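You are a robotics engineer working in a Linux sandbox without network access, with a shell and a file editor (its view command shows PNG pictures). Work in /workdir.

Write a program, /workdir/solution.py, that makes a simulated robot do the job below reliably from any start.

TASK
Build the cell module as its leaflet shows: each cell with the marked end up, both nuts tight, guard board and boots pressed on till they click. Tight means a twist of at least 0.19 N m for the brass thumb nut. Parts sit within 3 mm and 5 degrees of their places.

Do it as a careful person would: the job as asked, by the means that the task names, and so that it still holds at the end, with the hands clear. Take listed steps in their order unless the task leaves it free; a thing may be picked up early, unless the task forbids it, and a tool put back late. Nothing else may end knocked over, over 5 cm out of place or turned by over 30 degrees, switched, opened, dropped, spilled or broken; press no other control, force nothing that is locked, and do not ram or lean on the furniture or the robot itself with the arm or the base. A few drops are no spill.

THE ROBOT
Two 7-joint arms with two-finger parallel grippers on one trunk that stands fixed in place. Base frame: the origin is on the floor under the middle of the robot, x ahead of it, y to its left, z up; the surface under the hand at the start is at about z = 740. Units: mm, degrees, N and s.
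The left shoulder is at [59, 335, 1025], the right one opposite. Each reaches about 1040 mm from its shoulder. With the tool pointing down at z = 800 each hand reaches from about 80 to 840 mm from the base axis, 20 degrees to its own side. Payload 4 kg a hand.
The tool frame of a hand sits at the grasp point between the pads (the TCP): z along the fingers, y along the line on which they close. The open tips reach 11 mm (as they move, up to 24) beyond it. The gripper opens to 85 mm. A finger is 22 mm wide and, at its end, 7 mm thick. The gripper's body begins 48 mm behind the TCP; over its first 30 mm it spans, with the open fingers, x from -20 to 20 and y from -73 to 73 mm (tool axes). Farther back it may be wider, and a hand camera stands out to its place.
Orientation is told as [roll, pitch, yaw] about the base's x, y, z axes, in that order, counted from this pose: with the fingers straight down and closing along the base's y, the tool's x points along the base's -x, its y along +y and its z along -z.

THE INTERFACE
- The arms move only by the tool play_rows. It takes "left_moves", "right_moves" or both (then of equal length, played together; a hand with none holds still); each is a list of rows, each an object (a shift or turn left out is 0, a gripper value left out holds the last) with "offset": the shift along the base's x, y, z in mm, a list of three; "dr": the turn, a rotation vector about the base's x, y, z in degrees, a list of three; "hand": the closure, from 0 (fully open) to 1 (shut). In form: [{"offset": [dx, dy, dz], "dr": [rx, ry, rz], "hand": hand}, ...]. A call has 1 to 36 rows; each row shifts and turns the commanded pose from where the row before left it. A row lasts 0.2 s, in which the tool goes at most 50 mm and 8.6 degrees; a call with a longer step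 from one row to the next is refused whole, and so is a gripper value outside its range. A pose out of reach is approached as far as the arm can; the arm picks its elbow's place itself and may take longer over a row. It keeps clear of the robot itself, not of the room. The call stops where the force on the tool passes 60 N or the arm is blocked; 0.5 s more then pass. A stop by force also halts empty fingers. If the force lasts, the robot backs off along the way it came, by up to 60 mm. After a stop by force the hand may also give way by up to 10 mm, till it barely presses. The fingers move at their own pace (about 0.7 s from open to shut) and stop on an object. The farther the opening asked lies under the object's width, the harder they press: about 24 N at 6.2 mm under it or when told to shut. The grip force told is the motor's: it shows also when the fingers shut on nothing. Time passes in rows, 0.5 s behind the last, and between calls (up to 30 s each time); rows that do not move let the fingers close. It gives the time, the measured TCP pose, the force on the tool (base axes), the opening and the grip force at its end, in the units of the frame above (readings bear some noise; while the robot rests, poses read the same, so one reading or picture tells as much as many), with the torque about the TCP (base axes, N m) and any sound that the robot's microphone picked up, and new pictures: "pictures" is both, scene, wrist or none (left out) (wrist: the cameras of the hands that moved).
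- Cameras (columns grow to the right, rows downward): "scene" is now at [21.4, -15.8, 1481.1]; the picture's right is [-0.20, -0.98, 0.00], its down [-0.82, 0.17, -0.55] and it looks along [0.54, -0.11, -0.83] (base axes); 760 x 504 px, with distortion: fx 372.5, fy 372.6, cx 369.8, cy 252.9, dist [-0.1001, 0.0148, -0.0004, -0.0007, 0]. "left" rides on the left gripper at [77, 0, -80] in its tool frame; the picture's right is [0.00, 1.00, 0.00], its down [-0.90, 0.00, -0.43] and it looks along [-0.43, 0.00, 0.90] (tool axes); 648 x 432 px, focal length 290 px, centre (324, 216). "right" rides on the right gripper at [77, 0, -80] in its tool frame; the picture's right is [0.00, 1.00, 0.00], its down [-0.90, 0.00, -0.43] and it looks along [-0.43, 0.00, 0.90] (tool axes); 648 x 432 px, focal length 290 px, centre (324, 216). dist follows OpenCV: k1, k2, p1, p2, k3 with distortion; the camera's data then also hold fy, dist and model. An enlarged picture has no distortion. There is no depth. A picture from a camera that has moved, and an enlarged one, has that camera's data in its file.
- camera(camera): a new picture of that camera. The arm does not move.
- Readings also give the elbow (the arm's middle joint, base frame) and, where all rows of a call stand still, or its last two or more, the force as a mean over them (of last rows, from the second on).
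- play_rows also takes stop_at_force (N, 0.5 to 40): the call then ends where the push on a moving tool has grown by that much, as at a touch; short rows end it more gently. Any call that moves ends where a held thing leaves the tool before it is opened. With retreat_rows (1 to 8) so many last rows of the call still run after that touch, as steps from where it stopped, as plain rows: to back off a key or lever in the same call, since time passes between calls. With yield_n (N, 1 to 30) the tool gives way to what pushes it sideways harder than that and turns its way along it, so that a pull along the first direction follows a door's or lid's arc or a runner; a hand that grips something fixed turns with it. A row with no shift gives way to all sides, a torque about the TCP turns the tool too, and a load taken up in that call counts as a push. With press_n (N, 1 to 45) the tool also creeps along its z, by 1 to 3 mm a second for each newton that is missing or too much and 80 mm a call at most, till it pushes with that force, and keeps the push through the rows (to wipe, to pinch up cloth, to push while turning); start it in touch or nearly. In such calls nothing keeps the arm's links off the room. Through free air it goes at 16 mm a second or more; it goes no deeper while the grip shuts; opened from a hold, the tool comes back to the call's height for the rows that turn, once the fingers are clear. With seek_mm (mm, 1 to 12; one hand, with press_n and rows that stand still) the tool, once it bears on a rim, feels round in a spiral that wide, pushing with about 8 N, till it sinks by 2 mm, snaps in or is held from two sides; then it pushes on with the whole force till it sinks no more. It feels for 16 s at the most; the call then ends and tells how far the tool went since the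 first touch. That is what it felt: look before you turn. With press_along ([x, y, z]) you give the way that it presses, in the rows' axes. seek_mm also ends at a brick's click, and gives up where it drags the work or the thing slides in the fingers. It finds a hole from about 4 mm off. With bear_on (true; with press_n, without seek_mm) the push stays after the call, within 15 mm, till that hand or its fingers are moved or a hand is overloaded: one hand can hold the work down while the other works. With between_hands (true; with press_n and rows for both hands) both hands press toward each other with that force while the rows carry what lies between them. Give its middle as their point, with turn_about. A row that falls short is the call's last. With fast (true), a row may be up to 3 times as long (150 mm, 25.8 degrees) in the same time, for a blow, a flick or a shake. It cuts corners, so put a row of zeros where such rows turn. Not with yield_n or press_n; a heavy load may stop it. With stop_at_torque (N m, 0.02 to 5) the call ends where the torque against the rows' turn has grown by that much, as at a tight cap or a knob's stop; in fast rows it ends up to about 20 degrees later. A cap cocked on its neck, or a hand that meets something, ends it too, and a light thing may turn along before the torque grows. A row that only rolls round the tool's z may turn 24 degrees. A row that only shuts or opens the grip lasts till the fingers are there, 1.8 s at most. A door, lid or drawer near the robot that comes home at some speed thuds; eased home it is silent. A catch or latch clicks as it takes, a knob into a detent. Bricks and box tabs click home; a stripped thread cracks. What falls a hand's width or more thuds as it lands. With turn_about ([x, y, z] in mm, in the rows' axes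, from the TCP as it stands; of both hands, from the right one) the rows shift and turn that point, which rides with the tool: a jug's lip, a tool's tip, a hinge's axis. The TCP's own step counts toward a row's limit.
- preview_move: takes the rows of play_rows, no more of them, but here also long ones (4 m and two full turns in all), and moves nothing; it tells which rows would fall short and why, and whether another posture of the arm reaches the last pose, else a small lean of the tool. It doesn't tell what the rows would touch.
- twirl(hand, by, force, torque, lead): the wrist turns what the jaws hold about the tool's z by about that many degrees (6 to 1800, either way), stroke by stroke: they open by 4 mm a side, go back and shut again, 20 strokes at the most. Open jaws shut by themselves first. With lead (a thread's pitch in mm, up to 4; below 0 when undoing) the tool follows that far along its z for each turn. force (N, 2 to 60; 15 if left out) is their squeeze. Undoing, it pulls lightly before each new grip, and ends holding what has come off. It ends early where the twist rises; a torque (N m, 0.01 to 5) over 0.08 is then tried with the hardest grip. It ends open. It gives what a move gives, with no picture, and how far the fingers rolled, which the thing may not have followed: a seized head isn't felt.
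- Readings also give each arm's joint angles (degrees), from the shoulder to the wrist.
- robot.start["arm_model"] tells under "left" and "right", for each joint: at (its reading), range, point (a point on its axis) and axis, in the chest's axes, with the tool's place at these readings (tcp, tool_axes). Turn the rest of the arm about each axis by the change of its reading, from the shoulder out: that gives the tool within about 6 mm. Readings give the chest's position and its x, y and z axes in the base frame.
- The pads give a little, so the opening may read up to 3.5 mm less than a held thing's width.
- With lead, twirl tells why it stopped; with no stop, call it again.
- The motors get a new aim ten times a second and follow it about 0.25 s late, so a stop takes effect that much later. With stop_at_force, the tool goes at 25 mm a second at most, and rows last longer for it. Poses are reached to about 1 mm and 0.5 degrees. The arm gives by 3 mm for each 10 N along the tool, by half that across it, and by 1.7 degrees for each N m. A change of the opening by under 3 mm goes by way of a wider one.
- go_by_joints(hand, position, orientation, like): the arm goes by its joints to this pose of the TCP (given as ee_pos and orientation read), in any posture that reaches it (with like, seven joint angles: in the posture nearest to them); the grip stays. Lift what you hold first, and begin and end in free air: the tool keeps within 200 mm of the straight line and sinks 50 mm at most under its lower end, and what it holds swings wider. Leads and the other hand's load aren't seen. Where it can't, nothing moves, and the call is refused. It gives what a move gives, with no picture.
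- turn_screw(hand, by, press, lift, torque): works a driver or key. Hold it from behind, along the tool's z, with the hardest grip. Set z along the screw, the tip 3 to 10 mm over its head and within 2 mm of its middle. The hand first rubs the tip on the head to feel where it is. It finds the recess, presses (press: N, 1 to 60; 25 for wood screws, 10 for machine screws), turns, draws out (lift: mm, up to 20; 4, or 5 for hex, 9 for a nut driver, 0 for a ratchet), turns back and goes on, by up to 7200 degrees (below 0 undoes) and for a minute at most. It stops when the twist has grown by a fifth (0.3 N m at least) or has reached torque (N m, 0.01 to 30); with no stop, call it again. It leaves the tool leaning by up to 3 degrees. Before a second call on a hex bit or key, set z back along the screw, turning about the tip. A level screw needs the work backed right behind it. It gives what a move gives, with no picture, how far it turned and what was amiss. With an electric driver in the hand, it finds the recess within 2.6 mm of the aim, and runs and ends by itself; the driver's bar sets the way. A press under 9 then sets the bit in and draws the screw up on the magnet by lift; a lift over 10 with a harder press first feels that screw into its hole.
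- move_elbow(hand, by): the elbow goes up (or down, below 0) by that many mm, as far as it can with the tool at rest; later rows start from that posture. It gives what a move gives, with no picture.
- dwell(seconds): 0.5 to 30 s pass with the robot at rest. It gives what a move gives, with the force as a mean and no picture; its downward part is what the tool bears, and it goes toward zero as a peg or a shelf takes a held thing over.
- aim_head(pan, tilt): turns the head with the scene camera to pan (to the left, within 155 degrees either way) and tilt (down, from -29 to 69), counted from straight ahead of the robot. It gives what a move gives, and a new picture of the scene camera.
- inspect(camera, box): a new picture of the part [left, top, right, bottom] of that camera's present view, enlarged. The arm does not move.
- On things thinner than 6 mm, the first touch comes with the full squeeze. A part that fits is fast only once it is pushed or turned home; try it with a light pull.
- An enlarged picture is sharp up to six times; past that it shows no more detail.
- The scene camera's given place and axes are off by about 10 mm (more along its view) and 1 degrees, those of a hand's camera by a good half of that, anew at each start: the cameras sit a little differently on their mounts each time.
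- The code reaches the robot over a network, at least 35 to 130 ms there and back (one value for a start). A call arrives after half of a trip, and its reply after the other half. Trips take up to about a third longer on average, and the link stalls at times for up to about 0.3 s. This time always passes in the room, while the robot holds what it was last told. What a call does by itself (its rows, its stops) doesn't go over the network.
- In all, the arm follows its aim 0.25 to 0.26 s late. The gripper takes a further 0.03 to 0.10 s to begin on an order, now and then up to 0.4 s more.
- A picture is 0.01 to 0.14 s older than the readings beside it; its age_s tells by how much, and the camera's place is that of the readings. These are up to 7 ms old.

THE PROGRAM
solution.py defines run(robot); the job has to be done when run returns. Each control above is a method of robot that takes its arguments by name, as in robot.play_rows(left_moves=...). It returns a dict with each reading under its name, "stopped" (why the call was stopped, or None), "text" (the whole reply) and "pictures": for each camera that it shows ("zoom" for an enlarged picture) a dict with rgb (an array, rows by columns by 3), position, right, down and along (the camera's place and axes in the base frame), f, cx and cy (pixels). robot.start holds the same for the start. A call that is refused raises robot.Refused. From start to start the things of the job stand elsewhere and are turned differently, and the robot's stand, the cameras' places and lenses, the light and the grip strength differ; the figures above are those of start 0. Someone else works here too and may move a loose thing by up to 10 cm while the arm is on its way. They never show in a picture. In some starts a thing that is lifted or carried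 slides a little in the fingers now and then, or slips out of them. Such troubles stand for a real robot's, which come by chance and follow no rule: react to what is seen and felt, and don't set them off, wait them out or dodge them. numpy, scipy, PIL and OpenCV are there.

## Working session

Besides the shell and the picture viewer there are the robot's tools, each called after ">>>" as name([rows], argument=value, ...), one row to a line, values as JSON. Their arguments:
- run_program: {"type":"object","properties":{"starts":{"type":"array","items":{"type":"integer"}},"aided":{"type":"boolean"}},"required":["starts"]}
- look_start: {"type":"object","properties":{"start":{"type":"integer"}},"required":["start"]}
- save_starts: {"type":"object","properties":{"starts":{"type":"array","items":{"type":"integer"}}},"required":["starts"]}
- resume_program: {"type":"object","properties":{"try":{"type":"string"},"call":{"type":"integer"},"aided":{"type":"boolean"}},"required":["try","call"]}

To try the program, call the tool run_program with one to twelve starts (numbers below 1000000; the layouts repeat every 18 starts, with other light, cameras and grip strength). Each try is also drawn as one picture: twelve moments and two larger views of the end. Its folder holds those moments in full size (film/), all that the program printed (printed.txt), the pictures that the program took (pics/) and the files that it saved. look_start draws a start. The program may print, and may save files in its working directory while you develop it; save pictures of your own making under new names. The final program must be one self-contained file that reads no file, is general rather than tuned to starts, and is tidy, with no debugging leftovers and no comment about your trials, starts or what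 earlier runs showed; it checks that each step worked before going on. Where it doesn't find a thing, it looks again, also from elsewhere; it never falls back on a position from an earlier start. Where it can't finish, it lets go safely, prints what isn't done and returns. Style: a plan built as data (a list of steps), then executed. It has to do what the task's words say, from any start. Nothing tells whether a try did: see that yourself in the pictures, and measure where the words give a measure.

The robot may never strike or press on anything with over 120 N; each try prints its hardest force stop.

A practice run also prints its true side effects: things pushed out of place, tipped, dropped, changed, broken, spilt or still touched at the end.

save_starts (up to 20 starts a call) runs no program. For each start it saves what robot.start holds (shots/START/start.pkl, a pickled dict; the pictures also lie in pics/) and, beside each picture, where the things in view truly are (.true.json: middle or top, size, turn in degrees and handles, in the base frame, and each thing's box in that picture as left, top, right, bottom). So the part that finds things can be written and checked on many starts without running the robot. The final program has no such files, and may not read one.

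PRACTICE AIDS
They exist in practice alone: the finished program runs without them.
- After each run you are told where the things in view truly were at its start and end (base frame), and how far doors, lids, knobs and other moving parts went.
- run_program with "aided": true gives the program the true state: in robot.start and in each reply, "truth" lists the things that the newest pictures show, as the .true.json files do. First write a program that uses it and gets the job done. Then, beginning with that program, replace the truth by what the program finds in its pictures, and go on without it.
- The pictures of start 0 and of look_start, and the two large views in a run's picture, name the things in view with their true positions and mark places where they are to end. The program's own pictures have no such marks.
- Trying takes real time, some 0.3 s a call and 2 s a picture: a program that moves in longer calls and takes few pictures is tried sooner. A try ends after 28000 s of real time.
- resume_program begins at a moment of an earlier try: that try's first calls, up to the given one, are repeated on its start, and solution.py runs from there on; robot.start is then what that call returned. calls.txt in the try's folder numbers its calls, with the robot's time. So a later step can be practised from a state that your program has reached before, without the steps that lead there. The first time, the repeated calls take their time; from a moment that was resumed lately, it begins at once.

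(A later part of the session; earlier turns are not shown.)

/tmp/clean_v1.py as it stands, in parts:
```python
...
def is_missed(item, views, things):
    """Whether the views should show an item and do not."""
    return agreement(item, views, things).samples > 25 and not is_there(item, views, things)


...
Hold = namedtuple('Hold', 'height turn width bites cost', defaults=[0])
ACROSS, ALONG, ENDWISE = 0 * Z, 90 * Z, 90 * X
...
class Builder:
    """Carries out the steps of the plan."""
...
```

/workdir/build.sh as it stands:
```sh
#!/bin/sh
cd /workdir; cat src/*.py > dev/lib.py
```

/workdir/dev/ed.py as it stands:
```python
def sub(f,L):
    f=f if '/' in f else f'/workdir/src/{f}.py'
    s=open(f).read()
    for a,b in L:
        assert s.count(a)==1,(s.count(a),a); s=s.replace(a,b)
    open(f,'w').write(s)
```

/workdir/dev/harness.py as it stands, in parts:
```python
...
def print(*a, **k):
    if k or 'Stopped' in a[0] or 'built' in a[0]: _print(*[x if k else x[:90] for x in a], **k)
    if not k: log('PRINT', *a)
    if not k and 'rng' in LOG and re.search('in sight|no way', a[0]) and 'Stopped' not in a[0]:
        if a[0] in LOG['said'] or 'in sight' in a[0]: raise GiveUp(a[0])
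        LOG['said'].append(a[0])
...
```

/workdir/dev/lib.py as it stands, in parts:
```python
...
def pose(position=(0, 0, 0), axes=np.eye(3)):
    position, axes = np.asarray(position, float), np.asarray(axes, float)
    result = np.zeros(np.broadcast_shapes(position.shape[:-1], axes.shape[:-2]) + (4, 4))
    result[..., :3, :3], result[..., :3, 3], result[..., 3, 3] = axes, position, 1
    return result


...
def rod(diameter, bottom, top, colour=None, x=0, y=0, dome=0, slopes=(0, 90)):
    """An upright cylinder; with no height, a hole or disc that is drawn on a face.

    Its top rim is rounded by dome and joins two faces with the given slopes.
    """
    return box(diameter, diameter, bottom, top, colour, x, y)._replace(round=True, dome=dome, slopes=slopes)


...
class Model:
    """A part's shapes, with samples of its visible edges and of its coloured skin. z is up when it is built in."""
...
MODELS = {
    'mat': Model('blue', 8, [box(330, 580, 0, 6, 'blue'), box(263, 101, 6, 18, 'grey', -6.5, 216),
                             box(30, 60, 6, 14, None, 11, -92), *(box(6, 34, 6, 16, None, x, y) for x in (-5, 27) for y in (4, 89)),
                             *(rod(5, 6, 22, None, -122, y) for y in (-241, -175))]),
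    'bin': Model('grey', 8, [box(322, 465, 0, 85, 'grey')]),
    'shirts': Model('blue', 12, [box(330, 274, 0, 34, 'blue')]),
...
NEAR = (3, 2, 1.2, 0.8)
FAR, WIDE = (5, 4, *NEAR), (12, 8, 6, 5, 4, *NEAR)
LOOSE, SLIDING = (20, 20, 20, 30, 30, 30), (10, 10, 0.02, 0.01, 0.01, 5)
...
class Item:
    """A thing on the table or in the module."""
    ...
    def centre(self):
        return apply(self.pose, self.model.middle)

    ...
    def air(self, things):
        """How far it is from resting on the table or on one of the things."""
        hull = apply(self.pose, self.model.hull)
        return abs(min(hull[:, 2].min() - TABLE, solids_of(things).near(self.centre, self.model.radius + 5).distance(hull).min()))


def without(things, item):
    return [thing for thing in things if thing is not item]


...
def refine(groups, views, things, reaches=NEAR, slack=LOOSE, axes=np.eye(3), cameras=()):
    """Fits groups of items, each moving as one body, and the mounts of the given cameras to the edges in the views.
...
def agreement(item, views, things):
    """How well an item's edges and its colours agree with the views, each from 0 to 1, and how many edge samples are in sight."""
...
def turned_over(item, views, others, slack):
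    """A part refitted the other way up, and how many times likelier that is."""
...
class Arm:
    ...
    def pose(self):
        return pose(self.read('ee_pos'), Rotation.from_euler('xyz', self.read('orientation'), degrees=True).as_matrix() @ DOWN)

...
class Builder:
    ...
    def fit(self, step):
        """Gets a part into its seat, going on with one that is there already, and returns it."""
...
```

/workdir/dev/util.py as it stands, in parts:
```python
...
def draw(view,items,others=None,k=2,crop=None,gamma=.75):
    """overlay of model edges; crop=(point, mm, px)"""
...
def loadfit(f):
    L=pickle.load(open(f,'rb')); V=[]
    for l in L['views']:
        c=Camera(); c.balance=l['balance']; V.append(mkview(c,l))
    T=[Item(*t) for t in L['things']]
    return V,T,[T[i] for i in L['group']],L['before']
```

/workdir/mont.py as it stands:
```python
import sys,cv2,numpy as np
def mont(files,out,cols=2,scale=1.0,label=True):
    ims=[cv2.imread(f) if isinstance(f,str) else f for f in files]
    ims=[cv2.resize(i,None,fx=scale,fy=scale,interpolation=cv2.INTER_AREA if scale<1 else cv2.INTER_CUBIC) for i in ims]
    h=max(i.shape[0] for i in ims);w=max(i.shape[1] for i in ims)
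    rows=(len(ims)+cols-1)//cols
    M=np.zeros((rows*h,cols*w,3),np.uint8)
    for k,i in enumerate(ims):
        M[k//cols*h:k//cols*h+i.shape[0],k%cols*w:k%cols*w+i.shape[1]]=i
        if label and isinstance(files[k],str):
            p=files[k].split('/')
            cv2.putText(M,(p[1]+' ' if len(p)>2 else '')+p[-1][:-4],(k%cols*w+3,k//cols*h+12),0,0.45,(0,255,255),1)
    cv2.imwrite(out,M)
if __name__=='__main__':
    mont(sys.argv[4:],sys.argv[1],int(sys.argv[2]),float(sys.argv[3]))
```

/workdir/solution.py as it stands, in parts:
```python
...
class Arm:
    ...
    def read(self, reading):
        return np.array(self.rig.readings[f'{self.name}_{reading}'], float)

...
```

```bash
cd /workdir/dev; ls -t | head -20; grep -l "flip" *.py; cat t1.py | head -40; ls ../runs | cut -c1-3 | uniq -c | tr '\n' ' '; for r in 020 021 022 023 024 025 026 027; do echo $r $(ls ../runs/${r}_*/fit*.pkl 2>/dev/null | wc -l) $(ls ../runs/${r}_*/stock*.pkl 2>/dev/null | wc -l); done
```

```text
lib.py
g.py
bt.py
ml2.py
st.py
ml.py
nut_s.py
ph.py
mem.py
nut_t.py
harness.py
nz.py
rc2.py
rc.py
ed.py
fl3.py
fl2.py
t1.py
x_retest.py
x_flip.py
b5.py
det2.py
fl2.py
flip.py
lib.py
t1.py
x_flip.py
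from util import *
import lib
def dbg(f,kind):
    V,T,M,b=loadfit(f); F=Finder(V,np.append(b['corner']+np.array(b['size'])*1.25,TABLE),np.array(b['size'])*1.25)
    if not T:
        T=[Item(*t) for t in pickle.load(open(os.path.dirname(f)+'/state00.pkl','rb'))['things']]
    its=[t for t in T if t.kind==kind and t not in M]; K=[t for t in T if t not in its]
    _s=F.settle
    def settle(item,known):
        p0=item.pose; m,it=_s(item,known)
        if agreement(it,V,known).edges>0.25: print('  ',f'{angle(p0[:3,2],Z):.0f}->{angle(it.pose[:3,2],Z):.0f}',it.centre,f'{m:.2f}',np.array(agreement(it,V,known)),it.has_room(known),f'air{it.air(known):.1f}')
        return m,it
    F.settle=settle
    print(f,len(V)); r=F.find(kind,len(its),K,**b['options']); print(' =>',[(i.centre,angle(i.pose[:3,2],Z).round()) for i in r])
    for it in r:
        o,odds=turned_over(it,V,K,LOOSE); print('   flip',o.centre,np.array(agreement(o,V,K)),o.air(K),odds)
if __name__=='__main__':
  for a in sys.argv[1:]:
    f,k=a.split(':'); r,n=f.split('/'); dbg(sorted(glob.glob(f"../runs/{r.replace('_','_start')}/stock{n}*.pkl"))[0],k.replace('_',' '))
      1 002       1 003       1 004      12 005       6 006       1 007       1 008       1 009       1 010       1 011      12 012       1 013       1 014       2 015       1 016       1 017       4 018       1 019       8 020      12 021       1 022      12 023       3 024       6 025      12 026      12 027       2 028       1 029       1 030       6 031       1 032       1 033       1 034      12 035       5 036      10 037      10 038 020 0 30
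021 0 89
022 0 0
023 0 278
024 0 3
025 0 77
026 1468 34
027 1489 81
```

```bash
cd /workdir/dev; cat > fl0.py <<'EOF'
from util import *
ims=[]
for f in ('038_start134/fit128','038_start134/fit134','038_start134/fit140','038_start126/fit113','038_start126/fit115'):
    V,T,G,b=loadfit(f'../runs/{f}.pkl'); it=G[0]; O=without(T,it)
    tr=[Item(it.kind,it.pose),Item(it.kind,it.pose@it.model.flip)]
    refine([[t] for t in tr],V,O,NEAR,(2,2,2,3,3,3))
    print(f,[(np.array(agreement(t,V,O)),round(t.air(O),1),t.centre.round(1)) for t in tr], turned_over(it,V,O,(2,2,2,3,3,3))[1])
    ims.append(np.vstack([draw(V[0],l,O,crop=(it.centre,36,280)) for l in ([],tr[:1],tr[1:])]))
cv2.imwrite('/tmp/m.jpg',np.hstack(ims))
EOF
ulimit -v 2500000; python fl0.py
```

```text
038_start134/fit128 [(array([ 0.68,  0.99, 67.  ]), np.float64(4.4), array([ 730.5, -155.8,  759.7])), (array([ 0.61,  0.98, 94.  ]), np.float64(0.6), array([ 730.7, -155.3,  755.6]))] 1.2711228730477684
038_start134/fit134 [(array([ 0.68,  0.99, 67.  ]), np.float64(3.6), array([ 729.8, -155.3,  759. ])), (array([ 0.62,  0.99, 94.  ]), np.float64(0.1), array([ 730.1, -155. ,  755.1]))] 1.233787265884277
038_start134/fit140 [(array([ 0.63,  0.98, 53.  ]), np.float64(5.0), array([ 731.3, -154.5,  760. ])), (array([ 0.6 ,  0.98, 78.  ]), np.float64(1.7), array([ 731.4, -154.5,  756.6]))] 1.3120131741701502
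038_start126/fit113 [(array([ 0.56,  0.98, 76.  ]), np.float64(2.5), array([ 650.5, -194.1,  758. ])), (array([ 0.59,  0.98, 50.  ]), np.float64(5.5), array([ 650.5, -194.1,  761. ]))] 0.8126984306390563
038_start126/fit115 [(array([ 0.57,  0.96, 55.  ]), np.float64(1.5), array([ 410.2, -204.1,  750.8])), (array([ 0.73,  0.99, 90.  ]), np.float64(1.8), array([ 410.1, -204.2,  750.8]))] 1.432659759215999
```

View /tmp/m.jpg

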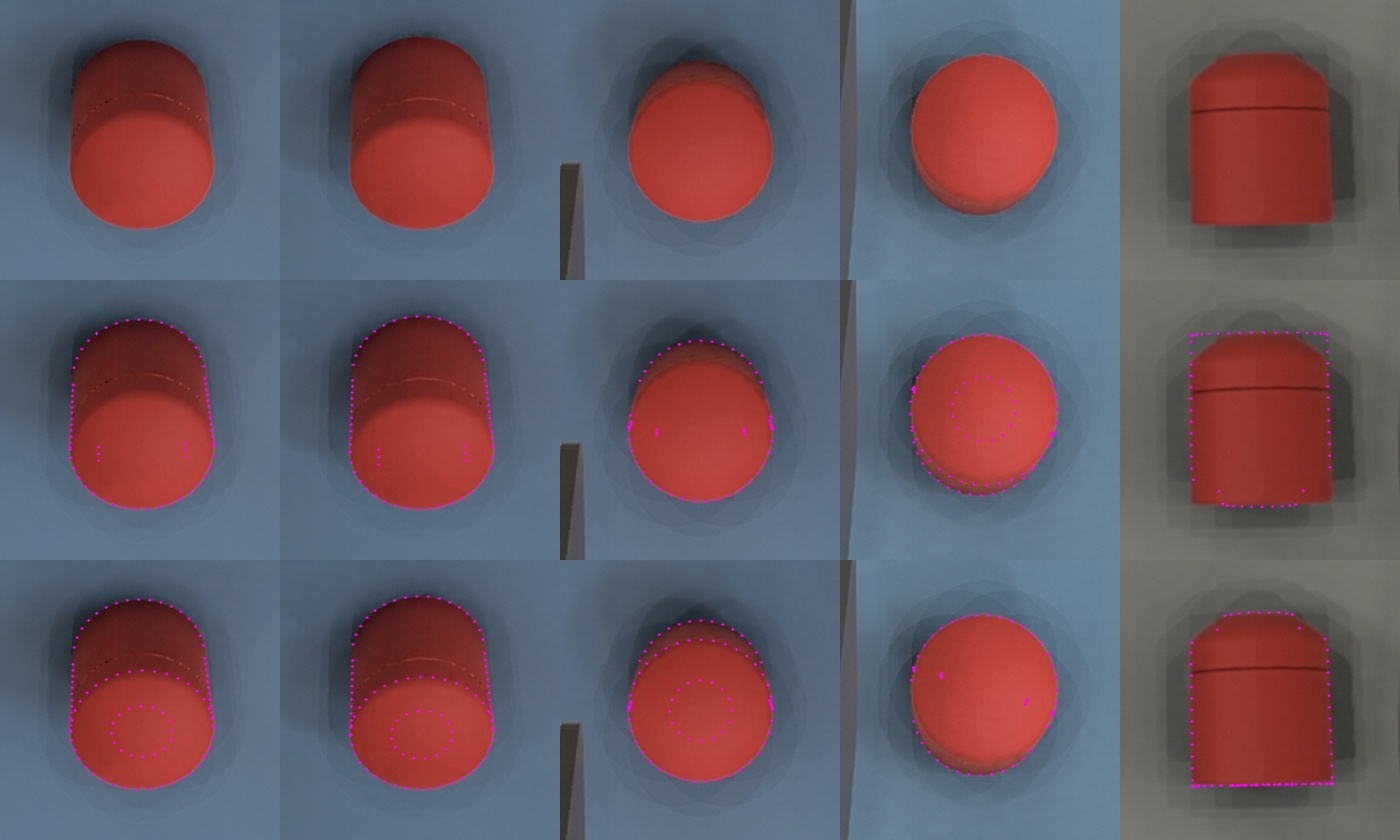

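```bash
cd /workdir/dev; cat > fl4.py <<'EOF'
from util import *
import re,collections
from multiprocessing import Pool
def boot2(colour,d,h=18.1,d2=10.6,h2=21):
    return Model(colour, 1.5, [rod(d, 0, h, colour, dome=0.8, slopes=(38, 90)), rod(d2, 5, h2, colour, dome=0.8, slopes=(0, 38)), rod(7.5, 0, 0)])
VAR={'nut':{d:Model('brass', 2, [rod(15, 0, 4), rod(d, 4, 14, 'brass'), rod(6.2, 14, 14), rod(7, 0, 0)]) for d in (25,24.7,24.4)},
 'red boot':{d:boot2('red',d) for d in (18,17.8,17.5)},
 'black boot':{d:boot2('dark',d) for d in (18,17.8,17.5)}}
def job(a):
    k,f=a; V,T,G,b=loadfit(f); it=G[0]; O=without(T,it); R=[]
    if it.pose[2,2]<0.95 or agreement(it,V,O).edges<0.35: return []
    for n,m in VAR[k].items():
        MODELS[k]=m; t=Item(k,it.pose); refine([[t]],V,O,FAR,(*SLIDING[:5],.01))
        odds=turned_over(t,V,O,(2,2,2,3,3,3))[1]; z=t.centre[2]; refine([[t]],V,O,NEAR,(2,2,2,3,3,3))
        R.append(((k,n),odds,t.centre[2]-z,t.air(O),f[8:]))
    return R
if __name__=='__main__':
    S=[]
    for f in sorted(glob.glob('../runs/03[1678]*/out.txt')+glob.glob('../runs/02[678]*/out.txt')):
        seen=collections.Counter()
        for l in open(f):
            m=re.match(r'  fit(\d+) grip (nut|.* boot) at',l)
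            if m and seen[m.group(2)]<3: S.append((m.group(2),f[:-7]+f'fit{int(m.group(1)):03d}.pkl')); seen[m.group(2)]+=1
    D=collections.defaultdict(list)
    for R in Pool(2).imap(job,S):
        for k,*r in R: D[k].append(r)
    for k,v in D.items():
        a=np.array([r[:3] for r in v]); print(k,len(v),'odds',np.percentile(a[:,0],[5,50,90]),np.sort(a[:,0])[-4:],'dz',np.percentile(a[:,1],[10,50,90]),'air',np.percentile(a[:,2],[50,90]),max(v)[3])
EOF
ulimit -v 2500000; timeout 550 python fl4.py; cat fl2.py fl3.py
```

```text
('nut', 25) 133 odds [0.56 0.68 0.86] [1.   1.   1.04 1.34] dz [-2.74 -1.54 -0.63] air [1.85 2.92] 027_start107/fit108.pkl
('nut', 24.7) 133 odds [0.5  0.56 0.77] [0.88 0.88 0.91 1.44] dz [-1.24 -0.2   0.65] air [0.67 2.16] 027_start107/fit108.pkl
('nut', 24.4) 133 odds [0.49 0.54 0.7 ] [0.89 0.89 0.95 1.37] dz [0.22 1.28 2.06] air [1.26 2.28] 027_start107/fit108.pkl
('red boot', 18) 56 odds [0.81 0.88 0.99] [1.01 1.01 1.01 1.02] dz [-1.8  -1.11 -0.22] air [0.45 1.28] 036_start124/fit111.pkl
('red boot', 17.8) 56 odds [0.82 0.88 1.02] [1.08 1.1  1.13 1.31] dz [-0.78 -0.01  0.79] air [1.02 2.18] 026_start81/fit113.pkl
('red boot', 17.5) 56 odds [0.89 1.11 1.26] [1.27 1.3  1.3  1.39] dz [0.56 1.78 2.52] air [2.73 3.96] 026_start81/fit113.pkl
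('black boot', 18) 60 odds [0.73 0.85 0.95] [0.97 0.98 0.99 1.09] dz [-1.78 -1.01 -0.39] air [0.48 1.09] 036_start98/fit124.pkl
('black boot', 17.8) 60 odds [0.74 0.84 0.92] [0.95 0.96 1.04 1.05] dz [-0.48  0.26  0.73] air [0.8 1.5] 026_start77/fit124.pkl
('black boot', 17.5) 60 odds [0.83 1.03 1.16] [1.19 1.35 1.36 1.42] dz [0.83 2.05 2.54] air [2.42 3.39] 026_start77/fit124.pkl
from util import *
from multiprocessing import Pool
def job(f):
    out=[]
    try: V,T,G,b=loadfit(f)
    except Exception: return out
    if 'stock' in f:
        if not T or b['suspect'] is None: return out
        half=np.array(b['size'])*1.25; F=Finder(V,b['corner']+half,half); c=b['corner']+half
        its=[t for t in T if t not in G and t.kind in HOLDS and F.shows(t)]
        its=sorted(its,key=lambda t:length(t.centre[:2]-c)+60*(t.kind=='cell'))[:3]
    else:
        its=[g for g in G[:1] if g.kind in HOLDS]
    for it in its:
        if it.kind in EITHER_WAY_UP: continue
        O=[t for t in T if t is not it]
        if not is_seen(it,V,O): continue
        tr=[Item(it.kind,it.pose),Item(it.kind,it.pose@it.model.flip)]
        refine([[t] for t in tr],V,O,NEAR,(2,2,2,3,3,3))
        out.append((f,T.index(it),it.kind,len(V),angle(it.pose[:3,2],Z),[(*agreement(t,V,O),t.air(O)) for t in tr]))
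    return out
if __name__=='__main__':
    fs=[]
    for d in sorted(glob.glob('../runs/02[3567]_*')):
        L=open(d+'/out.txt').read()
        fs+=[f'{d}/fit{int(n):03d}.pkl' for n,k in re.findall(r'fit(\d+) (?:grip|measure_load) (\w+)',L) if k!='cell' or int(n)%2]
        fs+=sorted(glob.glob(d+'/stock*.pkl'))
    print(len(fs),flush=True); R=[]
    for r in Pool(2,maxtasksperchild=30).imap(job,fs): R+=r
    pickle.dump(R,open('/tmp/fl2.pkl','wb')); print(len(R))
import pickle,numpy as np
np.set_printoptions(suppress=True,linewidth=200,precision=2)
R=pickle.load(open('/tmp/fl2.pkl','rb'))
air=lambda a:np.interp(a,(1,4),(1,.76))
M={'old':lambda e,c,n,a:e*c**.5*air(a),
 'sum.25':lambda e,c,n,a:max(e-.25,.01)*n*c**.5*air(a),
 'n^.25':lambda e,c,n,a:e*n**.25*c**.5*air(a),
 'n^.5':lambda e,c,n,a:e*n**.5*c**.5*air(a),
 }
for kind in sorted({r[2] for r in R}):
  for multi in (0,1):
    rows=[r for r in R if r[2]==kind and (r[3]>1)==multi]
    if not rows: continue
    print(kind,'multi' if multi else 'single',len(rows))
    for k,m in M.items():
        o=np.sort([m(*r[5][1])/(m(*r[5][0])+1e-6) for r in rows])[::-1]
        print('   ',k.ljust(7),o[:10],'med',np.median(o).round(2))
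print()
for r in R:
    o=[m(*r[5][1])/(m(*r[5][0])+1e-6) for m in M.values()]
    if max(o[0],o[3])>1.03: print(r[0][8:],r[2],r[3],round(r[4]),np.array(r[5]).ravel(),np.array(o))
```

```bash
cd /workdir/dev; python - <<'EOF'
from ed import sub
sub('f_grips',[("Hold(10, ACROSS, 17.5, ","Hold(10, ACROSS, 18, ")])
sub('b_models',[("rod(17.5, 0, 18.1, colour","rod(18, 0, 18.1, colour")])
sub('g_job',[("15, 1, Builder.click) for colour","15, 0, Builder.click) for colour"),
("""        self.subject, self.fumbles = None, 0

""","""        self.subject, self.fumbles, self.doubted = None, 0, []

"""),
("""        self.planner.tried.clear()
        self.fumbles = 0
        for attempt""","""        self.planner.tried.clear()
        self.fumbles, self.doubted = 0, []
        for attempt"""),
('''        """Looks once more from close by and grips the part."""''','''        """Looks once more from close by and grips the part; a doubt that looks from all round have twice overruled is dropped."""'''),
("""        if is_missed(item, views, bench.things):
            raise""","""        if is_missed(item, views, bench.things) and self.doubted.count(item) < 2:
            self.doubted.append(item)
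            raise""")])
EOF
cd ..; cat src/*.py | diff /tmp/clean_v1.py - ; awk 'length>135' src/*.py | wc -l; cat dev/x_drop.py; W=200 ./lg 038_start134 7 9 | grep -v "module edges" | grep -v "^  #.* [lr] [0-9]* \[" | head -40
```

```text
98,99c98
<     def near(self, points, radius):
<         keep = self.distances(np.reshape(points, (-1, 3))).min(axis=1) < radius
---
>     def subset(self, keep):
101a101,103
>     def near(self, points, radius):
>         return self.subset(self.distances(np.reshape(points, (-1, 3))).min(axis=1) < radius)
> 
306c308
<     'nut': Model('brass', 2, [rod(15, 0, 4), rod(25, 4, 14, 'brass'), rod(6.2, 14, 14), rod(7, 0, 0)]),
---
>     'nut': Model('brass', 2, [rod(15, 0, 4), rod(24.4, 4, 14, 'brass'), rod(6.2, 14, 14), rod(7, 0, 0)]),
374c376
<         core, hollow = apply(self.pose, self.model.core), ('shirts', 'mat' if self.kind in IN_TRAY else None)
---
>         core, firm_shapes = apply(self.pose, self.model.core), {'shirts': 0, 'mat': 1 if self.kind in IN_TRAY else None}
377c379
<         firm = solids_of(thing for thing in things if thing.kind not in hollow)
---
>         firm = Solids.union(thing.solids.subset(slice(firm_shapes.get(thing.kind))) for thing in things)
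1254c1256
<     'nut': [Hold(9, ACROSS, 25, (6, 3, 0)), Hold(7, ENDWISE, 14, (8, 4), 20)],
---
>     'nut': [Hold(9, ACROSS, 24.4, (6, 3, 0)), Hold(7, ENDWISE, 14, (8, 4), 20)],
1474c1476
<         self.subject, self.fumbles = None, 0
---
>         self.subject, self.fumbles, self.doubted = None, 0, []
1480c1482
<         self.fumbles = 0
---
>         self.fumbles, self.doubted = 0, []
1588c1590
<         """Looks once more from close by and grips the part."""
---
>         """Looks once more from close by and grips the part; a doubt that looks from all round have twice overruled is dropped."""
1596c1598,1599
<         if is_missed(item, views, bench.things):
---
>         if is_missed(item, views, bench.things) and self.doubted.count(item) < 2:
>             self.doubted.append(item)
1727c1730
<     *(Step('thumb nut', 'nut', pose((x, 0, 100)), 10, 3.6, Builder.tighten) for x in POSTS),
---
>     *(Step('thumb nut', 'nut', pose((x, 0, 100)), 10, 5, Builder.tighten) for x in POSTS),
0
LOG['chance'] = {'*': 0.55, 'cell': 0.4}
STEP 7 cell with - up
MOVE cell[718. 255. 781.]179 5l w21 d11.0 5/8 to [514. -95. 827.]
  fit37 grip cell at [717.9 255.1 780.6] moved [-0.32 -0.11 -0.] [0. -0. -0.] agree [0.62 0.97 98.]
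PRINT cell with - up: the cell slipped out of the fingers
  fit38 fit_module base at [472.5 -75.2 798.7] moved [-0.06 0.04 -0.43] [0.24 0.09 -0.03] agree [0.7 0.89 5361.]
  fit39 take_stock cell at [510.5 -95.2 901.2] moved [0.09 1.69 0.91] [0.63 -4.46 -29.91] agree [0.12 0.31 954.]
  fit40 take_stock red boot at [730.8 -153.7 758.1] moved [0.13 0.23 0.31] [-0.65 -1.64 -24.82] agree [0.75 0.99 263.]
STOCK 262 10 gone [cell[511. -95. 901.]174, red boot[731. -154. 758.]3] new [cell[558. 24. 757.]90] missing [red boot] 
  fit41 fit_module base at [472.3 -75.3 798.7] moved [-0.21 -0.15 -0.06] [-0.14 0.04 0.04] agree [0.65 0.9 4083.]
  fit42 take_stock cell at [558. 23.9 756.9] moved [-0.22 -0.18 0.04] [-0.37 15.41 0.12] agree [0.72 1. 1140.]
STOCK 287 10 gone [] new [red boot[731. -154. 757.]8] missing [] 
MOVE cell[720. 200. 781.]179 6l w21 d11.0 1/2 to [514. -95. 827.]
  fit43 grip cell at [719.1 199.9 780.6] moved [-0.45 0.26 -0.] [0. -0. 0.] agree [0.62 0.9 98.]
  fit44 measure_load cell at [515.8 -94.7 838.2] moved [1.14 0.39 0.27] [-0.53 -1.31 -0.06] agree [0.72 0.97 114.]
  fit45 fit_module base at [472.4 -75. 798.7] moved [0.08 0.33 -0.01] [0. -0. -0.09] agree [0.65 0.65 225.]
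  fit46 fit_module base at [472.8 -75.4 798.7] moved [0.4 -0.45 -0.01] [-0. -0. 0.03] agree [0.69 0.74 295.]
  fit47 watch cell at [515.4 -95.5 790.4] moved [0.02 0.06 -1.22] [-0.02 -0.01 0.] agree [0.62 0.95 88.]
STATE 8 call 310 real 619s cpu 129s
STEP 8 cell with - up
MOVE cell[558. 24. 757.]90 44l w21 d5.5 42/47 to [514. -54. 827.]
  fit48 grip cell at [558. 23.6 756.9] moved [-0.01 -0.27 0.] [-0. -0. -0.2] agree [0.64 0.96 116.]
  fit49 measure_load cell at [514.6 -54.3 836.2] moved [0.19 0.19 -2.34] [-0.2 -0.08 -0.] agree [0.69 0.92 58.]
  fit50 fit_module base at [472.8 -75. 798.7] moved [-0.03 0.39 -0.] [0. 0. -0.02] agree [0.65 0.76 326.]
  fit51 fit_module base at [472.7 -75.2 798.7] moved [-0.05 -0.14 -0.] [0. 0. -0.04] agree [0.7 0.81 298.]
  fit52 watch cell at [514.5 -53.4 794.] moved [-0.05 0.02 2.37] [-0.01 0.01 -0.] agree [0.64 0.92 52.]
PRINT cell with - up: the cell is not seen in its seat
  fit53 fit_module base at [472.3 -75.3 798.6] moved [-0.38 -0.12 -0.07] [0.02 -0.02 0.04] agree [0.69 0.88 4940.]
  fit54 take_stock cell at [514.2 -53.8 791.4] moved [-0.34 -0.38 -2.6] [1.25 -0.25 -37.78] agree [0.73 0.98 869.]
STOCK 362 10 gone [] new [] missing [] 
STATE 9 call 362 real 674s cpu 138s
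```

```bash
cd /workdir; ./build.sh; cat src/*.py > solution.py; cp solution.py /tmp/clean_v2.py; python -c "
import ast;ast.parse(open('solution.py').read())"; python -m pyflakes solution.py 2>&1 | head
```

```text
python3.13: No module named pyflakes
```

>>> run_program(starts=[136,137,138,139,140,141,142,143,144,145])

```text
start 136: the program ran to its end; ended at 1621 s after 643 calls; force stops 0; side effects: none; picture: runs/039_start136/film.png
truly, at the start (base frame, mm): module base middle [418.0, -89.0, 798.0], turned 155.0 degrees; temperature sensor middle [656.0, 102.0, 769.0], turned 64.0 degrees; teal cell middle [289.0, 165.0, 775.0], turned 71.0 degrees; teal cell middle [608.0, 111.0, 781.0], turned 176.0 degrees; teal cell middle [513.0, 146.0, 781.0], turned -176.0 degrees; teal cell middle [672.0, 201.0, 781.0], turned -129.0 degrees; teal cell middle [530.0, 103.0, 781.0], turned 29.0 degrees; teal cell middle [619.0, 201.0, 781.0], turned -35.0 degrees; teal cell middle [566.0, 201.0, 781.0], turned 12.0 degrees; teal cell middle [672.0, 146.0, 781.0], turned 59.0 degrees; spacer sleeve middle [651.0, -348.0, 767.0], turned -10.0 degrees; spacer sleeve middle [755.0, -321.0, 771.0], turned -115.0 degrees; upper cell holder middle [747.0, 25.0, 760.0], turned 93.0 degrees; copper bus plate middle [638.0, 46.0, 757.0], turned -90.0 degrees; copper bus plate middle [638.0, -39.0, 757.0], turned -90.0 degrees; clamp cover middle [766.0, -194.0, 764.0], turned 98.0 degrees
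truly, at the end (base frame, mm): module base middle [418.0, -89.0, 798.0], turned 155.0 degrees; temperature sensor middle [418.0, -89.0, 778.0], turned 5.0 degrees; teal cell middle [414.0, -64.0, 790.0], turned 88.0 degrees; teal cell middle [439.0, -76.0, 791.0], turned -140.0 degrees; teal cell middle [389.0, -53.0, 789.0], turned -155.0 degrees; teal cell middle [447.0, -126.0, 791.0], turned 147.0 degrees; teal cell middle [465.0, -88.0, 791.0], turned -30.0 degrees; teal cell middle [371.0, -90.0, 789.0], turned -120.0 degrees; teal cell middle [421.0, -114.0, 791.0], turned 20.0 degrees; spacer sleeve middle [353.0, -58.0, 778.0], turned 45.0 degrees; spacer sleeve middle [483.0, -120.0, 782.0], turned 98.0 degrees; upper cell holder middle [417.0, -89.0, 820.0], turned -25.0 degrees; copper bus plate middle [391.0, -77.0, 825.0], turned -25.0 degrees; copper bus plate middle [442.0, -100.0, 827.0], turned 155.0 degrees; clamp cover middle [416.0, -89.0, 835.0], turned 155.0 degrees; brass thumb nut middle [351.0, -58.0, 848.0], turned 141.0 degrees
cell with - up: the cell slipped out of the fingers
cell with - up: the cell slipped out of the fingers
The module is built.

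start 137: the program ran to its end; ended at 1560 s after 656 calls; force stops 0; side effects: none; picture: runs/039_start137/film.png
truly, at the start (base frame, mm): module base middle [575.0, 10.0, 801.0], turned -90.0 degrees; temperature sensor middle [568.0, 258.0, 760.0], turned 96.0 degrees; teal cell middle [390.0, 140.0, 775.0], turned 23.0 degrees; teal cell middle [666.0, 200.0, 781.0], turned 137.0 degrees; teal cell middle [560.0, 200.0, 781.0], turned -176.0 degrees; teal cell middle [719.0, 255.0, 781.0], turned -129.0 degrees; teal cell middle [604.0, 160.0, 781.0], turned -11.0 degrees; teal cell middle [666.0, 255.0, 781.0], turned -35.0 degrees; teal cell middle [613.0, 255.0, 781.0], turned 12.0 degrees; teal cell middle [719.0, 200.0, 781.0], turned 59.0 degrees; spacer sleeve middle [749.0, -56.0, 771.0], turned -15.0 degrees; spacer sleeve middle [473.0, -50.0, 747.0], turned 100.0 degrees; upper cell holder middle [787.0, 65.0, 760.0], turned -90.0 degrees; copper bus plate middle [685.0, 100.0, 757.0], turned -90.0 degrees; copper bus plate middle [685.0, 15.0, 757.0], turned -90.0 degrees; clamp cover middle [806.0, -210.0, 764.0], turned -80.0 degrees
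truly, at the end (base frame, mm): module base middle [575.0, 10.0, 801.0], turned -90.0 degrees; temperature sensor middle [575.0, 11.0, 781.0], turned 91.0 degrees; teal cell middle [596.0, -4.0, 793.0], turned -28.0 degrees; teal cell middle [554.0, 52.0, 793.0], turned -87.0 degrees; teal cell middle [555.0, 24.0, 793.0], turned 174.0 degrees; teal cell middle [554.0, -32.0, 793.0], turned 97.0 degrees; teal cell middle [597.0, 52.0, 793.0], turned 20.0 degrees; teal cell middle [555.0, -4.0, 793.0], turned -45.0 degrees; teal cell middle [597.0, 24.0, 793.0], turned -18.0 degrees; teal cell middle [597.0, -32.0, 793.0], turned 41.0 degrees; spacer sleeve middle [575.0, 83.0, 783.0], turned -61.0 degrees; spacer sleeve middle [576.0, -62.0, 783.0], turned -109.0 degrees; upper cell holder middle [576.0, 10.0, 822.0], turned -90.0 degrees; copper bus plate middle [576.0, 38.0, 829.0], turned -90.0 degrees; copper bus plate middle [575.0, -18.0, 829.0], turned -89.0 degrees; clamp cover middle [575.0, 10.0, 837.0], turned -90.0 degrees
temperature sensor: the sensor is not seen in its seat
upper holder: the holder slipped out of the fingers
upper holder: the fingers did not get hold of the holder
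The module is built.

start 138: the program ran to its end; ended at 1526 s after 603 calls; force stops 0; side effects: none; picture: runs/039_start138/film.png
truly, at the start (base frame, mm): module base middle [465.0, -83.0, 798.0], turned 35.0 degrees; temperature sensor middle [765.0, -102.0, 769.0], turned 31.0 degrees; teal cell middle [475.0, 192.0, 751.0], turned 90.0 degrees; teal cell middle [637.0, 107.0, 781.0], turned 163.0 degrees; teal cell middle [560.0, 150.0, 781.0], turned -176.0 degrees; teal cell middle [719.0, 205.0, 781.0], turned -129.0 degrees; teal cell middle [590.0, 103.0, 781.0], turned 95.0 degrees; teal cell middle [666.0, 205.0, 781.0], turned -35.0 degrees; teal cell middle [613.0, 205.0, 781.0], turned 12.0 degrees; teal cell middle [719.0, 150.0, 781.0], turned 59.0 degrees; spacer sleeve middle [463.0, 90.0, 765.0], turned 121.0 degrees; spacer sleeve middle [440.0, -282.0, 765.0], turned -129.0 degrees; upper cell holder middle [787.0, 15.0, 760.0], turned -90.0 degrees; copper bus plate middle [685.0, 50.0, 757.0], turned -90.0 degrees; copper bus plate middle [685.0, -35.0, 757.0], turned -90.0 degrees; clamp cover middle [783.0, -230.0, 764.0], turned -103.0 degrees
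truly, at the end (base frame, mm): module base middle [464.0, -83.0, 798.0], turned 35.0 degrees; temperature sensor middle [464.0, -83.0, 778.0], turned -49.0 degrees; teal cell middle [463.0, -58.0, 791.0], turned 106.0 degrees; teal cell middle [488.0, -92.0, 791.0], turned -87.0 degrees; teal cell middle [465.0, -108.0, 790.0], turned 51.0 degrees; teal cell middle [511.0, -76.0, 792.0], turned -77.0 degrees; teal cell middle [442.0, -125.0, 789.0], turned -152.0 degrees; teal cell middle [418.0, -91.0, 789.0], turned 164.0 degrees; teal cell middle [441.0, -74.0, 790.0], turned 171.0 degrees; teal cell middle [486.0, -42.0, 791.0], turned -26.0 degrees; spacer sleeve middle [405.0, -125.0, 778.0], turned 75.0 degrees; upper cell holder middle [464.0, -84.0, 820.0], turned -144.0 degrees; copper bus plate middle [441.0, -101.0, 825.0], turned 36.0 degrees; copper bus plate middle [486.0, -68.0, 827.0], turned -144.0 degrees; clamp cover middle [463.0, -84.0, 835.0], turned 36.0 degrees; brass thumb nut middle [521.0, -43.0, 852.0], turned 61.0 degrees
cell with + up: the cell slipped out of the fingers
bus plate: the plate slipped out of the fingers
The module is built.

start 139: the program ran to its end; ended at 1448 s after 568 calls; force stops 0; side effects: none; picture: runs/039_start139/film.png
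truly, at the start (base frame, mm): module base middle [442.0, -21.0, 799.0], turned -156.0 degrees; temperature sensor middle [805.0, 74.0, 763.0], turned -173.0 degrees; teal cell middle [281.0, 145.0, 775.0], turned -82.0 degrees; teal cell middle [599.0, -68.0, 781.0], turned 24.0 degrees; teal cell middle [510.0, 200.0, 781.0], turned -176.0 degrees; teal cell middle [669.0, 255.0, 781.0], turned -129.0 degrees; teal cell middle [563.0, 200.0, 781.0], turned -82.0 degrees; teal cell middle [616.0, 255.0, 781.0], turned -35.0 degrees; teal cell middle [563.0, 255.0, 781.0], turned 12.0 degrees; teal cell middle [669.0, 200.0, 781.0], turned 59.0 degrees; spacer sleeve middle [679.0, -293.0, 765.0], turned -137.0 degrees; spacer sleeve middle [466.0, -251.0, 771.0], turned 126.0 degrees; upper cell holder middle [737.0, 65.0, 760.0], turned -90.0 degrees; copper bus plate middle [635.0, 100.0, 757.0], turned -90.0 degrees; copper bus plate middle [635.0, 15.0, 757.0], turned -90.0 degrees; clamp cover middle [737.0, -150.0, 764.0], turned -90.0 degrees
truly, at the end (base frame, mm): module base middle [442.0, -21.0, 799.0], turned -157.0 degrees; temperature sensor middle [443.0, -22.0, 779.0], turned 73.0 degrees; teal cell middle [438.0, -47.0, 790.0], turned -140.0 degrees; teal cell middle [489.0, -24.0, 792.0], turned 113.0 degrees; teal cell middle [412.0, -57.0, 790.0], turned -42.0 degrees; teal cell middle [463.0, -35.0, 791.0], turned -126.0 degrees; teal cell middle [421.0, -8.0, 790.0], turned 178.0 degrees; teal cell middle [473.0, 14.0, 792.0], turned -35.0 degrees; teal cell middle [395.0, -19.0, 789.0], turned -107.0 degrees; teal cell middle [447.0, 3.0, 791.0], turned -70.0 degrees; spacer sleeve middle [377.0, -50.0, 778.0], turned 135.0 degrees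; spacer sleeve middle [509.0, 7.0, 783.0], turned 115.0 degrees; upper cell holder middle [442.0, -21.0, 820.0], turned -157.0 degrees; copper bus plate middle [467.0, -11.0, 827.0], turned -157.0 degrees; copper bus plate middle [416.0, -33.0, 826.0], turned 23.0 degrees; clamp cover middle [441.0, -22.0, 835.0], turned 24.0 degrees
The module is built.

start 140: the program ran to its end; ended at 1579 s after 658 calls; force stops 0; side effects: none; picture: runs/039_start140/film.png
truly, at the start (base frame, mm): module base middle [420.0, 53.0, 798.0], turned -37.0 degrees; temperature sensor middle [513.0, 312.0, 769.0], turned 46.0 degrees; teal cell middle [413.0, 339.0, 751.0], turned -93.0 degrees; teal cell middle [616.0, 250.0, 781.0], turned 137.0 degrees; teal cell middle [510.0, 250.0, 781.0], turned -176.0 degrees; teal cell middle [669.0, 305.0, 781.0], turned -129.0 degrees; teal cell middle [563.0, 250.0, 781.0], turned -82.0 degrees; teal cell middle [616.0, 305.0, 781.0], turned -35.0 degrees; teal cell middle [563.0, 305.0, 781.0], turned 12.0 degrees; teal cell middle [669.0, 250.0, 781.0], turned 59.0 degrees; spacer sleeve middle [808.0, -110.0, 765.0], turned 59.0 degrees; spacer sleeve middle [678.0, -58.0, 771.0], turned 74.0 degrees; upper cell holder middle [737.0, 115.0, 760.0], turned -90.0 degrees; copper bus plate middle [635.0, 150.0, 757.0], turned -90.0 degrees; copper bus plate middle [635.0, 65.0, 757.0], turned -90.0 degrees; clamp cover middle [737.0, -100.0, 764.0], turned -90.0 degrees
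truly, at the end (base frame, mm): module base middle [419.0, 53.0, 798.0], turned -37.0 degrees; temperature sensor middle [419.0, 53.0, 778.0], turned 60.0 degrees; teal cell middle [442.0, 61.0, 791.0], turned -88.0 degrees; teal cell middle [372.0, 62.0, 789.0], turned 75.0 degrees; teal cell middle [439.0, 11.0, 792.0], turned -158.0 degrees; teal cell middle [395.0, 45.0, 790.0], turned -178.0 degrees; teal cell middle [398.0, 95.0, 789.0], turned -168.0 degrees; teal cell middle [417.0, 28.0, 791.0], turned -50.0 degrees; teal cell middle [420.0, 78.0, 790.0], turned -79.0 degrees; teal cell middle [465.0, 44.0, 792.0], turned 5.0 degrees; spacer sleeve middle [476.0, 9.0, 782.0], turned 153.0 degrees; spacer sleeve middle [362.0, 97.0, 778.0], turned -49.0 degrees; upper cell holder middle [418.0, 53.0, 820.0], turned 143.0 degrees; copper bus plate middle [440.0, 37.0, 827.0], turned -37.0 degrees; copper bus plate middle [395.0, 71.0, 825.0], turned -37.0 degrees; clamp cover middle [417.0, 54.0, 835.0], turned -37.0 degrees
bus plate: the plate slipped out of the fingers
bus plate: the plate slipped out of the fingers
The module is built.

start 141: the program ran to its end; ended at 1399 s after 581 calls; force stops 0; side effects: none; picture: runs/039_start141/film.png
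truly, at the start (base frame, mm): module base middle [575.0, 10.0, 801.0], turned -90.0 degrees; temperature sensor middle [829.0, 202.0, 769.0], turned -163.0 degrees; teal cell middle [363.0, 204.0, 775.0], turned 114.0 degrees; teal cell middle [666.0, 200.0, 781.0], turned 137.0 degrees; teal cell middle [560.0, 200.0, 781.0], turned -176.0 degrees; teal cell middle [719.0, 255.0, 781.0], turned -129.0 degrees; teal cell middle [592.0, 156.0, 781.0], turned -3.0 degrees; teal cell middle [666.0, 255.0, 781.0], turned -35.0 degrees; teal cell middle [613.0, 255.0, 781.0], turned 12.0 degrees; teal cell middle [719.0, 200.0, 781.0], turned 59.0 degrees; spacer sleeve middle [596.0, -222.0, 771.0], turned 21.0 degrees; spacer sleeve middle [493.0, -204.0, 765.0], turned 36.0 degrees; upper cell holder middle [787.0, 65.0, 760.0], turned -90.0 degrees; copper bus plate middle [685.0, 100.0, 757.0], turned -90.0 degrees; copper bus plate middle [685.0, 15.0, 757.0], turned -90.0 degrees; clamp cover middle [787.0, -150.0, 764.0], turned -90.0 degrees
truly, at the end (base frame, mm): module base middle [576.0, 10.0, 801.0], turned -90.0 degrees; temperature sensor middle [576.0, 11.0, 781.0], turned 70.0 degrees; teal cell middle [597.0, -4.0, 793.0], turned 49.0 degrees; teal cell middle [597.0, 52.0, 793.0], turned 162.0 degrees; teal cell middle [555.0, 24.0, 793.0], turned -157.0 degrees; teal cell middle [555.0, -32.0, 793.0], turned 153.0 degrees; teal cell middle [555.0, 52.0, 793.0], turned 119.0 degrees; teal cell middle [555.0, -4.0, 793.0], turned -19.0 degrees; teal cell middle [596.0, 24.0, 793.0], turned 145.0 degrees; teal cell middle [597.0, -32.0, 793.0], turned -64.0 degrees; spacer sleeve middle [576.0, 82.0, 783.0], turned -23.0 degrees; spacer sleeve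 middle [576.0, -62.0, 783.0], turned 22.0 degrees; upper cell holder middle [576.0, 10.0, 822.0], turned 90.0 degrees; copper bus plate middle [576.0, 37.0, 829.0], turned -90.0 degrees; copper bus plate middle [575.0, -18.0, 829.0], turned -90.0 degrees; clamp cover middle [576.0, 11.0, 837.0], turned -90.0 degrees
temperature sensor: the sensor is not seen in its seat
The module is built.

start 142: the program ran to its end; ended at 1282 s after 505 calls; force stops 0; side effects: none; picture: runs/039_start142/film.png
truly, at the start (base frame, mm): module base middle [447.0, 0.0, 799.0], turned -36.0 degrees; temperature sensor middle [786.0, -130.0, 769.0], turned -73.0 degrees; teal cell middle [313.0, 140.0, 775.0], turned -143.0 degrees; teal cell middle [616.0, 150.0, 781.0], turned 137.0 degrees; teal cell middle [510.0, 150.0, 781.0], turned -176.0 degrees; teal cell middle [669.0, 205.0, 781.0], turned -129.0 degrees; teal cell middle [563.0, 150.0, 781.0], turned -82.0 degrees; teal cell middle [616.0, 205.0, 781.0], turned -35.0 degrees; teal cell middle [563.0, 205.0, 781.0], turned 12.0 degrees; teal cell middle [669.0, 150.0, 781.0], turned 59.0 degrees; spacer sleeve middle [730.0, -315.0, 771.0], turned 44.0 degrees; spacer sleeve middle [637.0, -343.0, 765.0], turned 2.0 degrees; upper cell holder middle [737.0, 15.0, 760.0], turned -90.0 degrees; copper bus plate middle [635.0, 50.0, 757.0], turned -90.0 degrees; copper bus plate middle [635.0, -35.0, 757.0], turned -90.0 degrees; clamp cover middle [737.0, -200.0, 764.0], turned -90.0 degrees
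truly, at the end (base frame, mm): module base middle [446.0, 1.0, 799.0], turned -36.0 degrees; teal cell middle [470.0, 9.0, 792.0], turned 144.0 degrees; teal cell middle [425.0, 43.0, 790.0], turned -146.0 degrees; teal cell middle [422.0, -8.0, 790.0], turned 158.0 degrees; teal cell middle [467.0, -41.0, 792.0], turned 160.0 degrees; teal cell middle [400.0, 9.0, 789.0], turned -124.0 degrees; teal cell middle [445.0, -24.0, 791.0], turned 26.0 degrees; teal cell middle [493.0, -8.0, 792.0], turned -9.0 degrees; teal cell middle [448.0, 26.0, 791.0], turned 38.0 degrees; spacer sleeve middle [389.0, 44.0, 779.0], turned 77.0 degrees; spacer sleeve middle [504.0, -42.0, 783.0], turned -107.0 degrees; upper cell holder middle [446.0, 1.0, 820.0], turned 144.0 degrees; copper bus plate middle [423.0, 17.0, 826.0], turned -36.0 degrees; copper bus plate middle [468.0, -15.0, 828.0], turned -36.0 degrees; clamp cover middle [445.0, 2.0, 835.0], turned -36.0 degrees; brass thumb nut middle [387.0, 44.0, 849.0], turned 89.0 degrees
The module is built.

start 143: the program ran to its end; ended at 1363 s after 560 calls; force stops 0; side effects: none; picture: runs/039_start143/film.png
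truly, at the start (base frame, mm): module base middle [505.0, -41.0, 798.0], turned -73.0 degrees; temperature sensor middle [725.0, 109.0, 769.0], turned -64.0 degrees; teal cell middle [561.0, 231.0, 781.0], turned -30.0 degrees; teal cell middle [683.0, 54.0, 781.0], turned 87.0 degrees; teal cell middle [610.0, 150.0, 781.0], turned -176.0 degrees; teal cell middle [769.0, 205.0, 781.0], turned -129.0 degrees; teal cell middle [667.0, 11.0, 781.0], turned 86.0 degrees; teal cell middle [716.0, 205.0, 781.0], turned -35.0 degrees; teal cell middle [663.0, 205.0, 781.0], turned 12.0 degrees; teal cell middle [769.0, 150.0, 781.0], turned 59.0 degrees; spacer sleeve middle [491.0, -320.0, 765.0], turned -79.0 degrees; spacer sleeve middle [665.0, -237.0, 771.0], turned -139.0 degrees; upper cell holder middle [837.0, 15.0, 760.0], turned -90.0 degrees; copper bus plate middle [735.0, 50.0, 757.0], turned -90.0 degrees; copper bus plate middle [735.0, -35.0, 757.0], turned -90.0 degrees; clamp cover middle [837.0, -200.0, 764.0], turned -90.0 degrees
truly, at the end (base frame, mm): module base middle [505.0, -40.0, 798.0], turned -73.0 degrees; temperature sensor middle [505.0, -41.0, 778.0], turned 17.0 degrees; teal cell middle [472.0, -6.0, 789.0], turned -136.0 degrees; teal cell middle [529.0, -47.0, 791.0], turned -161.0 degrees; teal cell middle [481.0, -33.0, 790.0], turned 98.0 degrees; teal cell middle [497.0, -87.0, 791.0], turned 171.0 degrees; teal cell middle [489.0, -59.0, 790.0], turned -180.0 degrees; teal cell middle [513.0, 6.0, 789.0], turned -54.0 degrees; teal cell middle [521.0, -21.0, 790.0], turned -11.0 degrees; teal cell middle [537.0, -74.0, 791.0], turned -16.0 degrees; spacer sleeve middle [484.0, 29.0, 778.0], turned 49.0 degrees; spacer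 sleeve middle [526.0, -109.0, 782.0], turned -6.0 degrees; upper cell holder middle [504.0, -40.0, 820.0], turned -73.0 degrees; copper bus plate middle [496.0, -14.0, 825.0], turned 107.0 degrees; copper bus plate middle [512.0, -67.0, 827.0], turned -73.0 degrees; clamp cover middle [505.0, -40.0, 835.0], turned -73.0 degrees
upper holder: the fingers did not get hold of the holder
The module is built.

start 144: the program ran to its end; ended at 1574 s after 614 calls; force stops 0; side effects: none; picture: runs/039_start144/film.png
truly, at the start (base frame, mm): module base middle [408.0, -58.0, 798.0], turned -165.0 degrees; temperature sensor middle [546.0, 96.0, 769.0], turned 177.0 degrees; teal cell middle [415.0, 150.0, 775.0], turned 172.0 degrees; teal cell middle [616.0, 150.0, 781.0], turned 137.0 degrees; teal cell middle [510.0, 150.0, 781.0], turned -176.0 degrees; teal cell middle [669.0, 205.0, 781.0], turned -129.0 degrees; teal cell middle [563.0, 150.0, 781.0], turned -82.0 degrees; teal cell middle [616.0, 205.0, 781.0], turned -35.0 degrees; teal cell middle [563.0, 205.0, 781.0], turned 12.0 degrees; teal cell middle [669.0, 150.0, 781.0], turned 59.0 degrees; spacer sleeve middle [360.0, -305.0, 765.0], turned 24.0 degrees; spacer sleeve middle [686.0, -346.0, 765.0], turned -119.0 degrees; upper cell holder middle [737.0, 15.0, 760.0], turned -90.0 degrees; copper bus plate middle [635.0, 50.0, 757.0], turned -90.0 degrees; copper bus plate middle [635.0, -35.0, 757.0], turned -90.0 degrees; clamp cover middle [737.0, -200.0, 764.0], turned -90.0 degrees
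truly, at the end (base frame, mm): module base middle [408.0, -59.0, 798.0], turned -165.0 degrees; temperature sensor middle [409.0, -58.0, 778.0], turned 29.0 degrees; teal cell middle [400.0, -82.0, 790.0], turned -108.0 degrees; teal cell middle [389.0, -42.0, 790.0], turned -154.0 degrees; teal cell middle [417.0, -35.0, 791.0], turned -40.0 degrees; teal cell middle [362.0, -48.0, 789.0], turned 44.0 degrees; teal cell middle [454.0, -68.0, 791.0], turned 38.0 degrees; teal cell middle [443.0, -28.0, 791.0], turned -179.0 degrees; teal cell middle [427.0, -76.0, 791.0], turned -92.0 degrees; teal cell middle [373.0, -90.0, 789.0], turned -119.0 degrees; spacer sleeve middle [479.0, -40.0, 782.0], turned 37.0 degrees; spacer sleeve middle [338.0, -77.0, 778.0], turned -38.0 degrees; upper cell holder middle [407.0, -59.0, 820.0], turned -166.0 degrees; copper bus plate middle [381.0, -66.0, 825.0], turned 15.0 degrees; copper bus plate middle [434.0, -51.0, 827.0], turned 14.0 degrees; clamp cover middle [407.0, -58.0, 835.0], turned 15.0 degrees
bus plate: the left arm fell short by 115 mm (stopped in row 12 (left hand): the held thing left the tool; the commanded pose is now the measured one)
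The module is built.

start 145: the program ran to its end; ended at 1379 s after 564 calls; force stops 0; side effects: none; picture: runs/039_start145/film.png
truly, at the start (base frame, mm): module base middle [462.0, -115.0, 798.0], turned 92.0 degrees; temperature sensor middle [713.0, 142.0, 769.0], turned -164.0 degrees; teal cell middle [349.0, 226.0, 775.0], turned 126.0 degrees; teal cell middle [631.0, 123.0, 781.0], turned 83.0 degrees; teal cell middle [559.0, 191.0, 781.0], turned -177.0 degrees; teal cell middle [718.0, 244.0, 781.0], turned -130.0 degrees; teal cell middle [612.0, 190.0, 781.0], turned -83.0 degrees; teal cell middle [665.0, 244.0, 781.0], turned -36.0 degrees; teal cell middle [612.0, 245.0, 781.0], turned 11.0 degrees; teal cell middle [718.0, 189.0, 781.0], turned 58.0 degrees; spacer sleeve middle [599.0, -129.0, 771.0], turned -15.0 degrees; spacer sleeve middle [654.0, -227.0, 771.0], turned 176.0 degrees; upper cell holder middle [784.0, 53.0, 760.0], turned -91.0 degrees; copper bus plate middle [683.0, 89.0, 757.0], turned -91.0 degrees; copper bus plate middle [682.0, 4.0, 757.0], turned -91.0 degrees; clamp cover middle [748.0, -164.0, 764.0], turned 83.0 degrees
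truly, at the end (base frame, mm): module base middle [461.0, -116.0, 798.0], turned 91.0 degrees; temperature sensor middle [461.0, -116.0, 778.0], turned -26.0 degrees; teal cell middle [439.0, -103.0, 789.0], turned 106.0 degrees; teal cell middle [483.0, -157.0, 792.0], turned -168.0 degrees; teal cell middle [440.0, -130.0, 789.0], turned 56.0 degrees; teal cell middle [481.0, -73.0, 791.0], turned 163.0 degrees; teal cell middle [481.0, -101.0, 791.0], turned -5.0 degrees; teal cell middle [441.0, -158.0, 789.0], turned -54.0 degrees; teal cell middle [482.0, -129.0, 792.0], turned -67.0 degrees; teal cell middle [439.0, -74.0, 789.0], turned -90.0 degrees; spacer sleeve middle [459.0, -44.0, 780.0], turned -1.0 degrees; spacer sleeve middle [463.0, -188.0, 780.0], turned -153.0 degrees; upper cell holder middle [459.0, -116.0, 819.0], turned -89.0 degrees; copper bus plate middle [458.0, -144.0, 826.0], turned -89.0 degrees; copper bus plate middle [457.0, -88.0, 826.0], turned -89.0 degrees; clamp cover middle [458.0, -116.0, 834.0], turned -88.0 degrees
temperature sensor: the sensor is not seen in its seat
The module is built.
```

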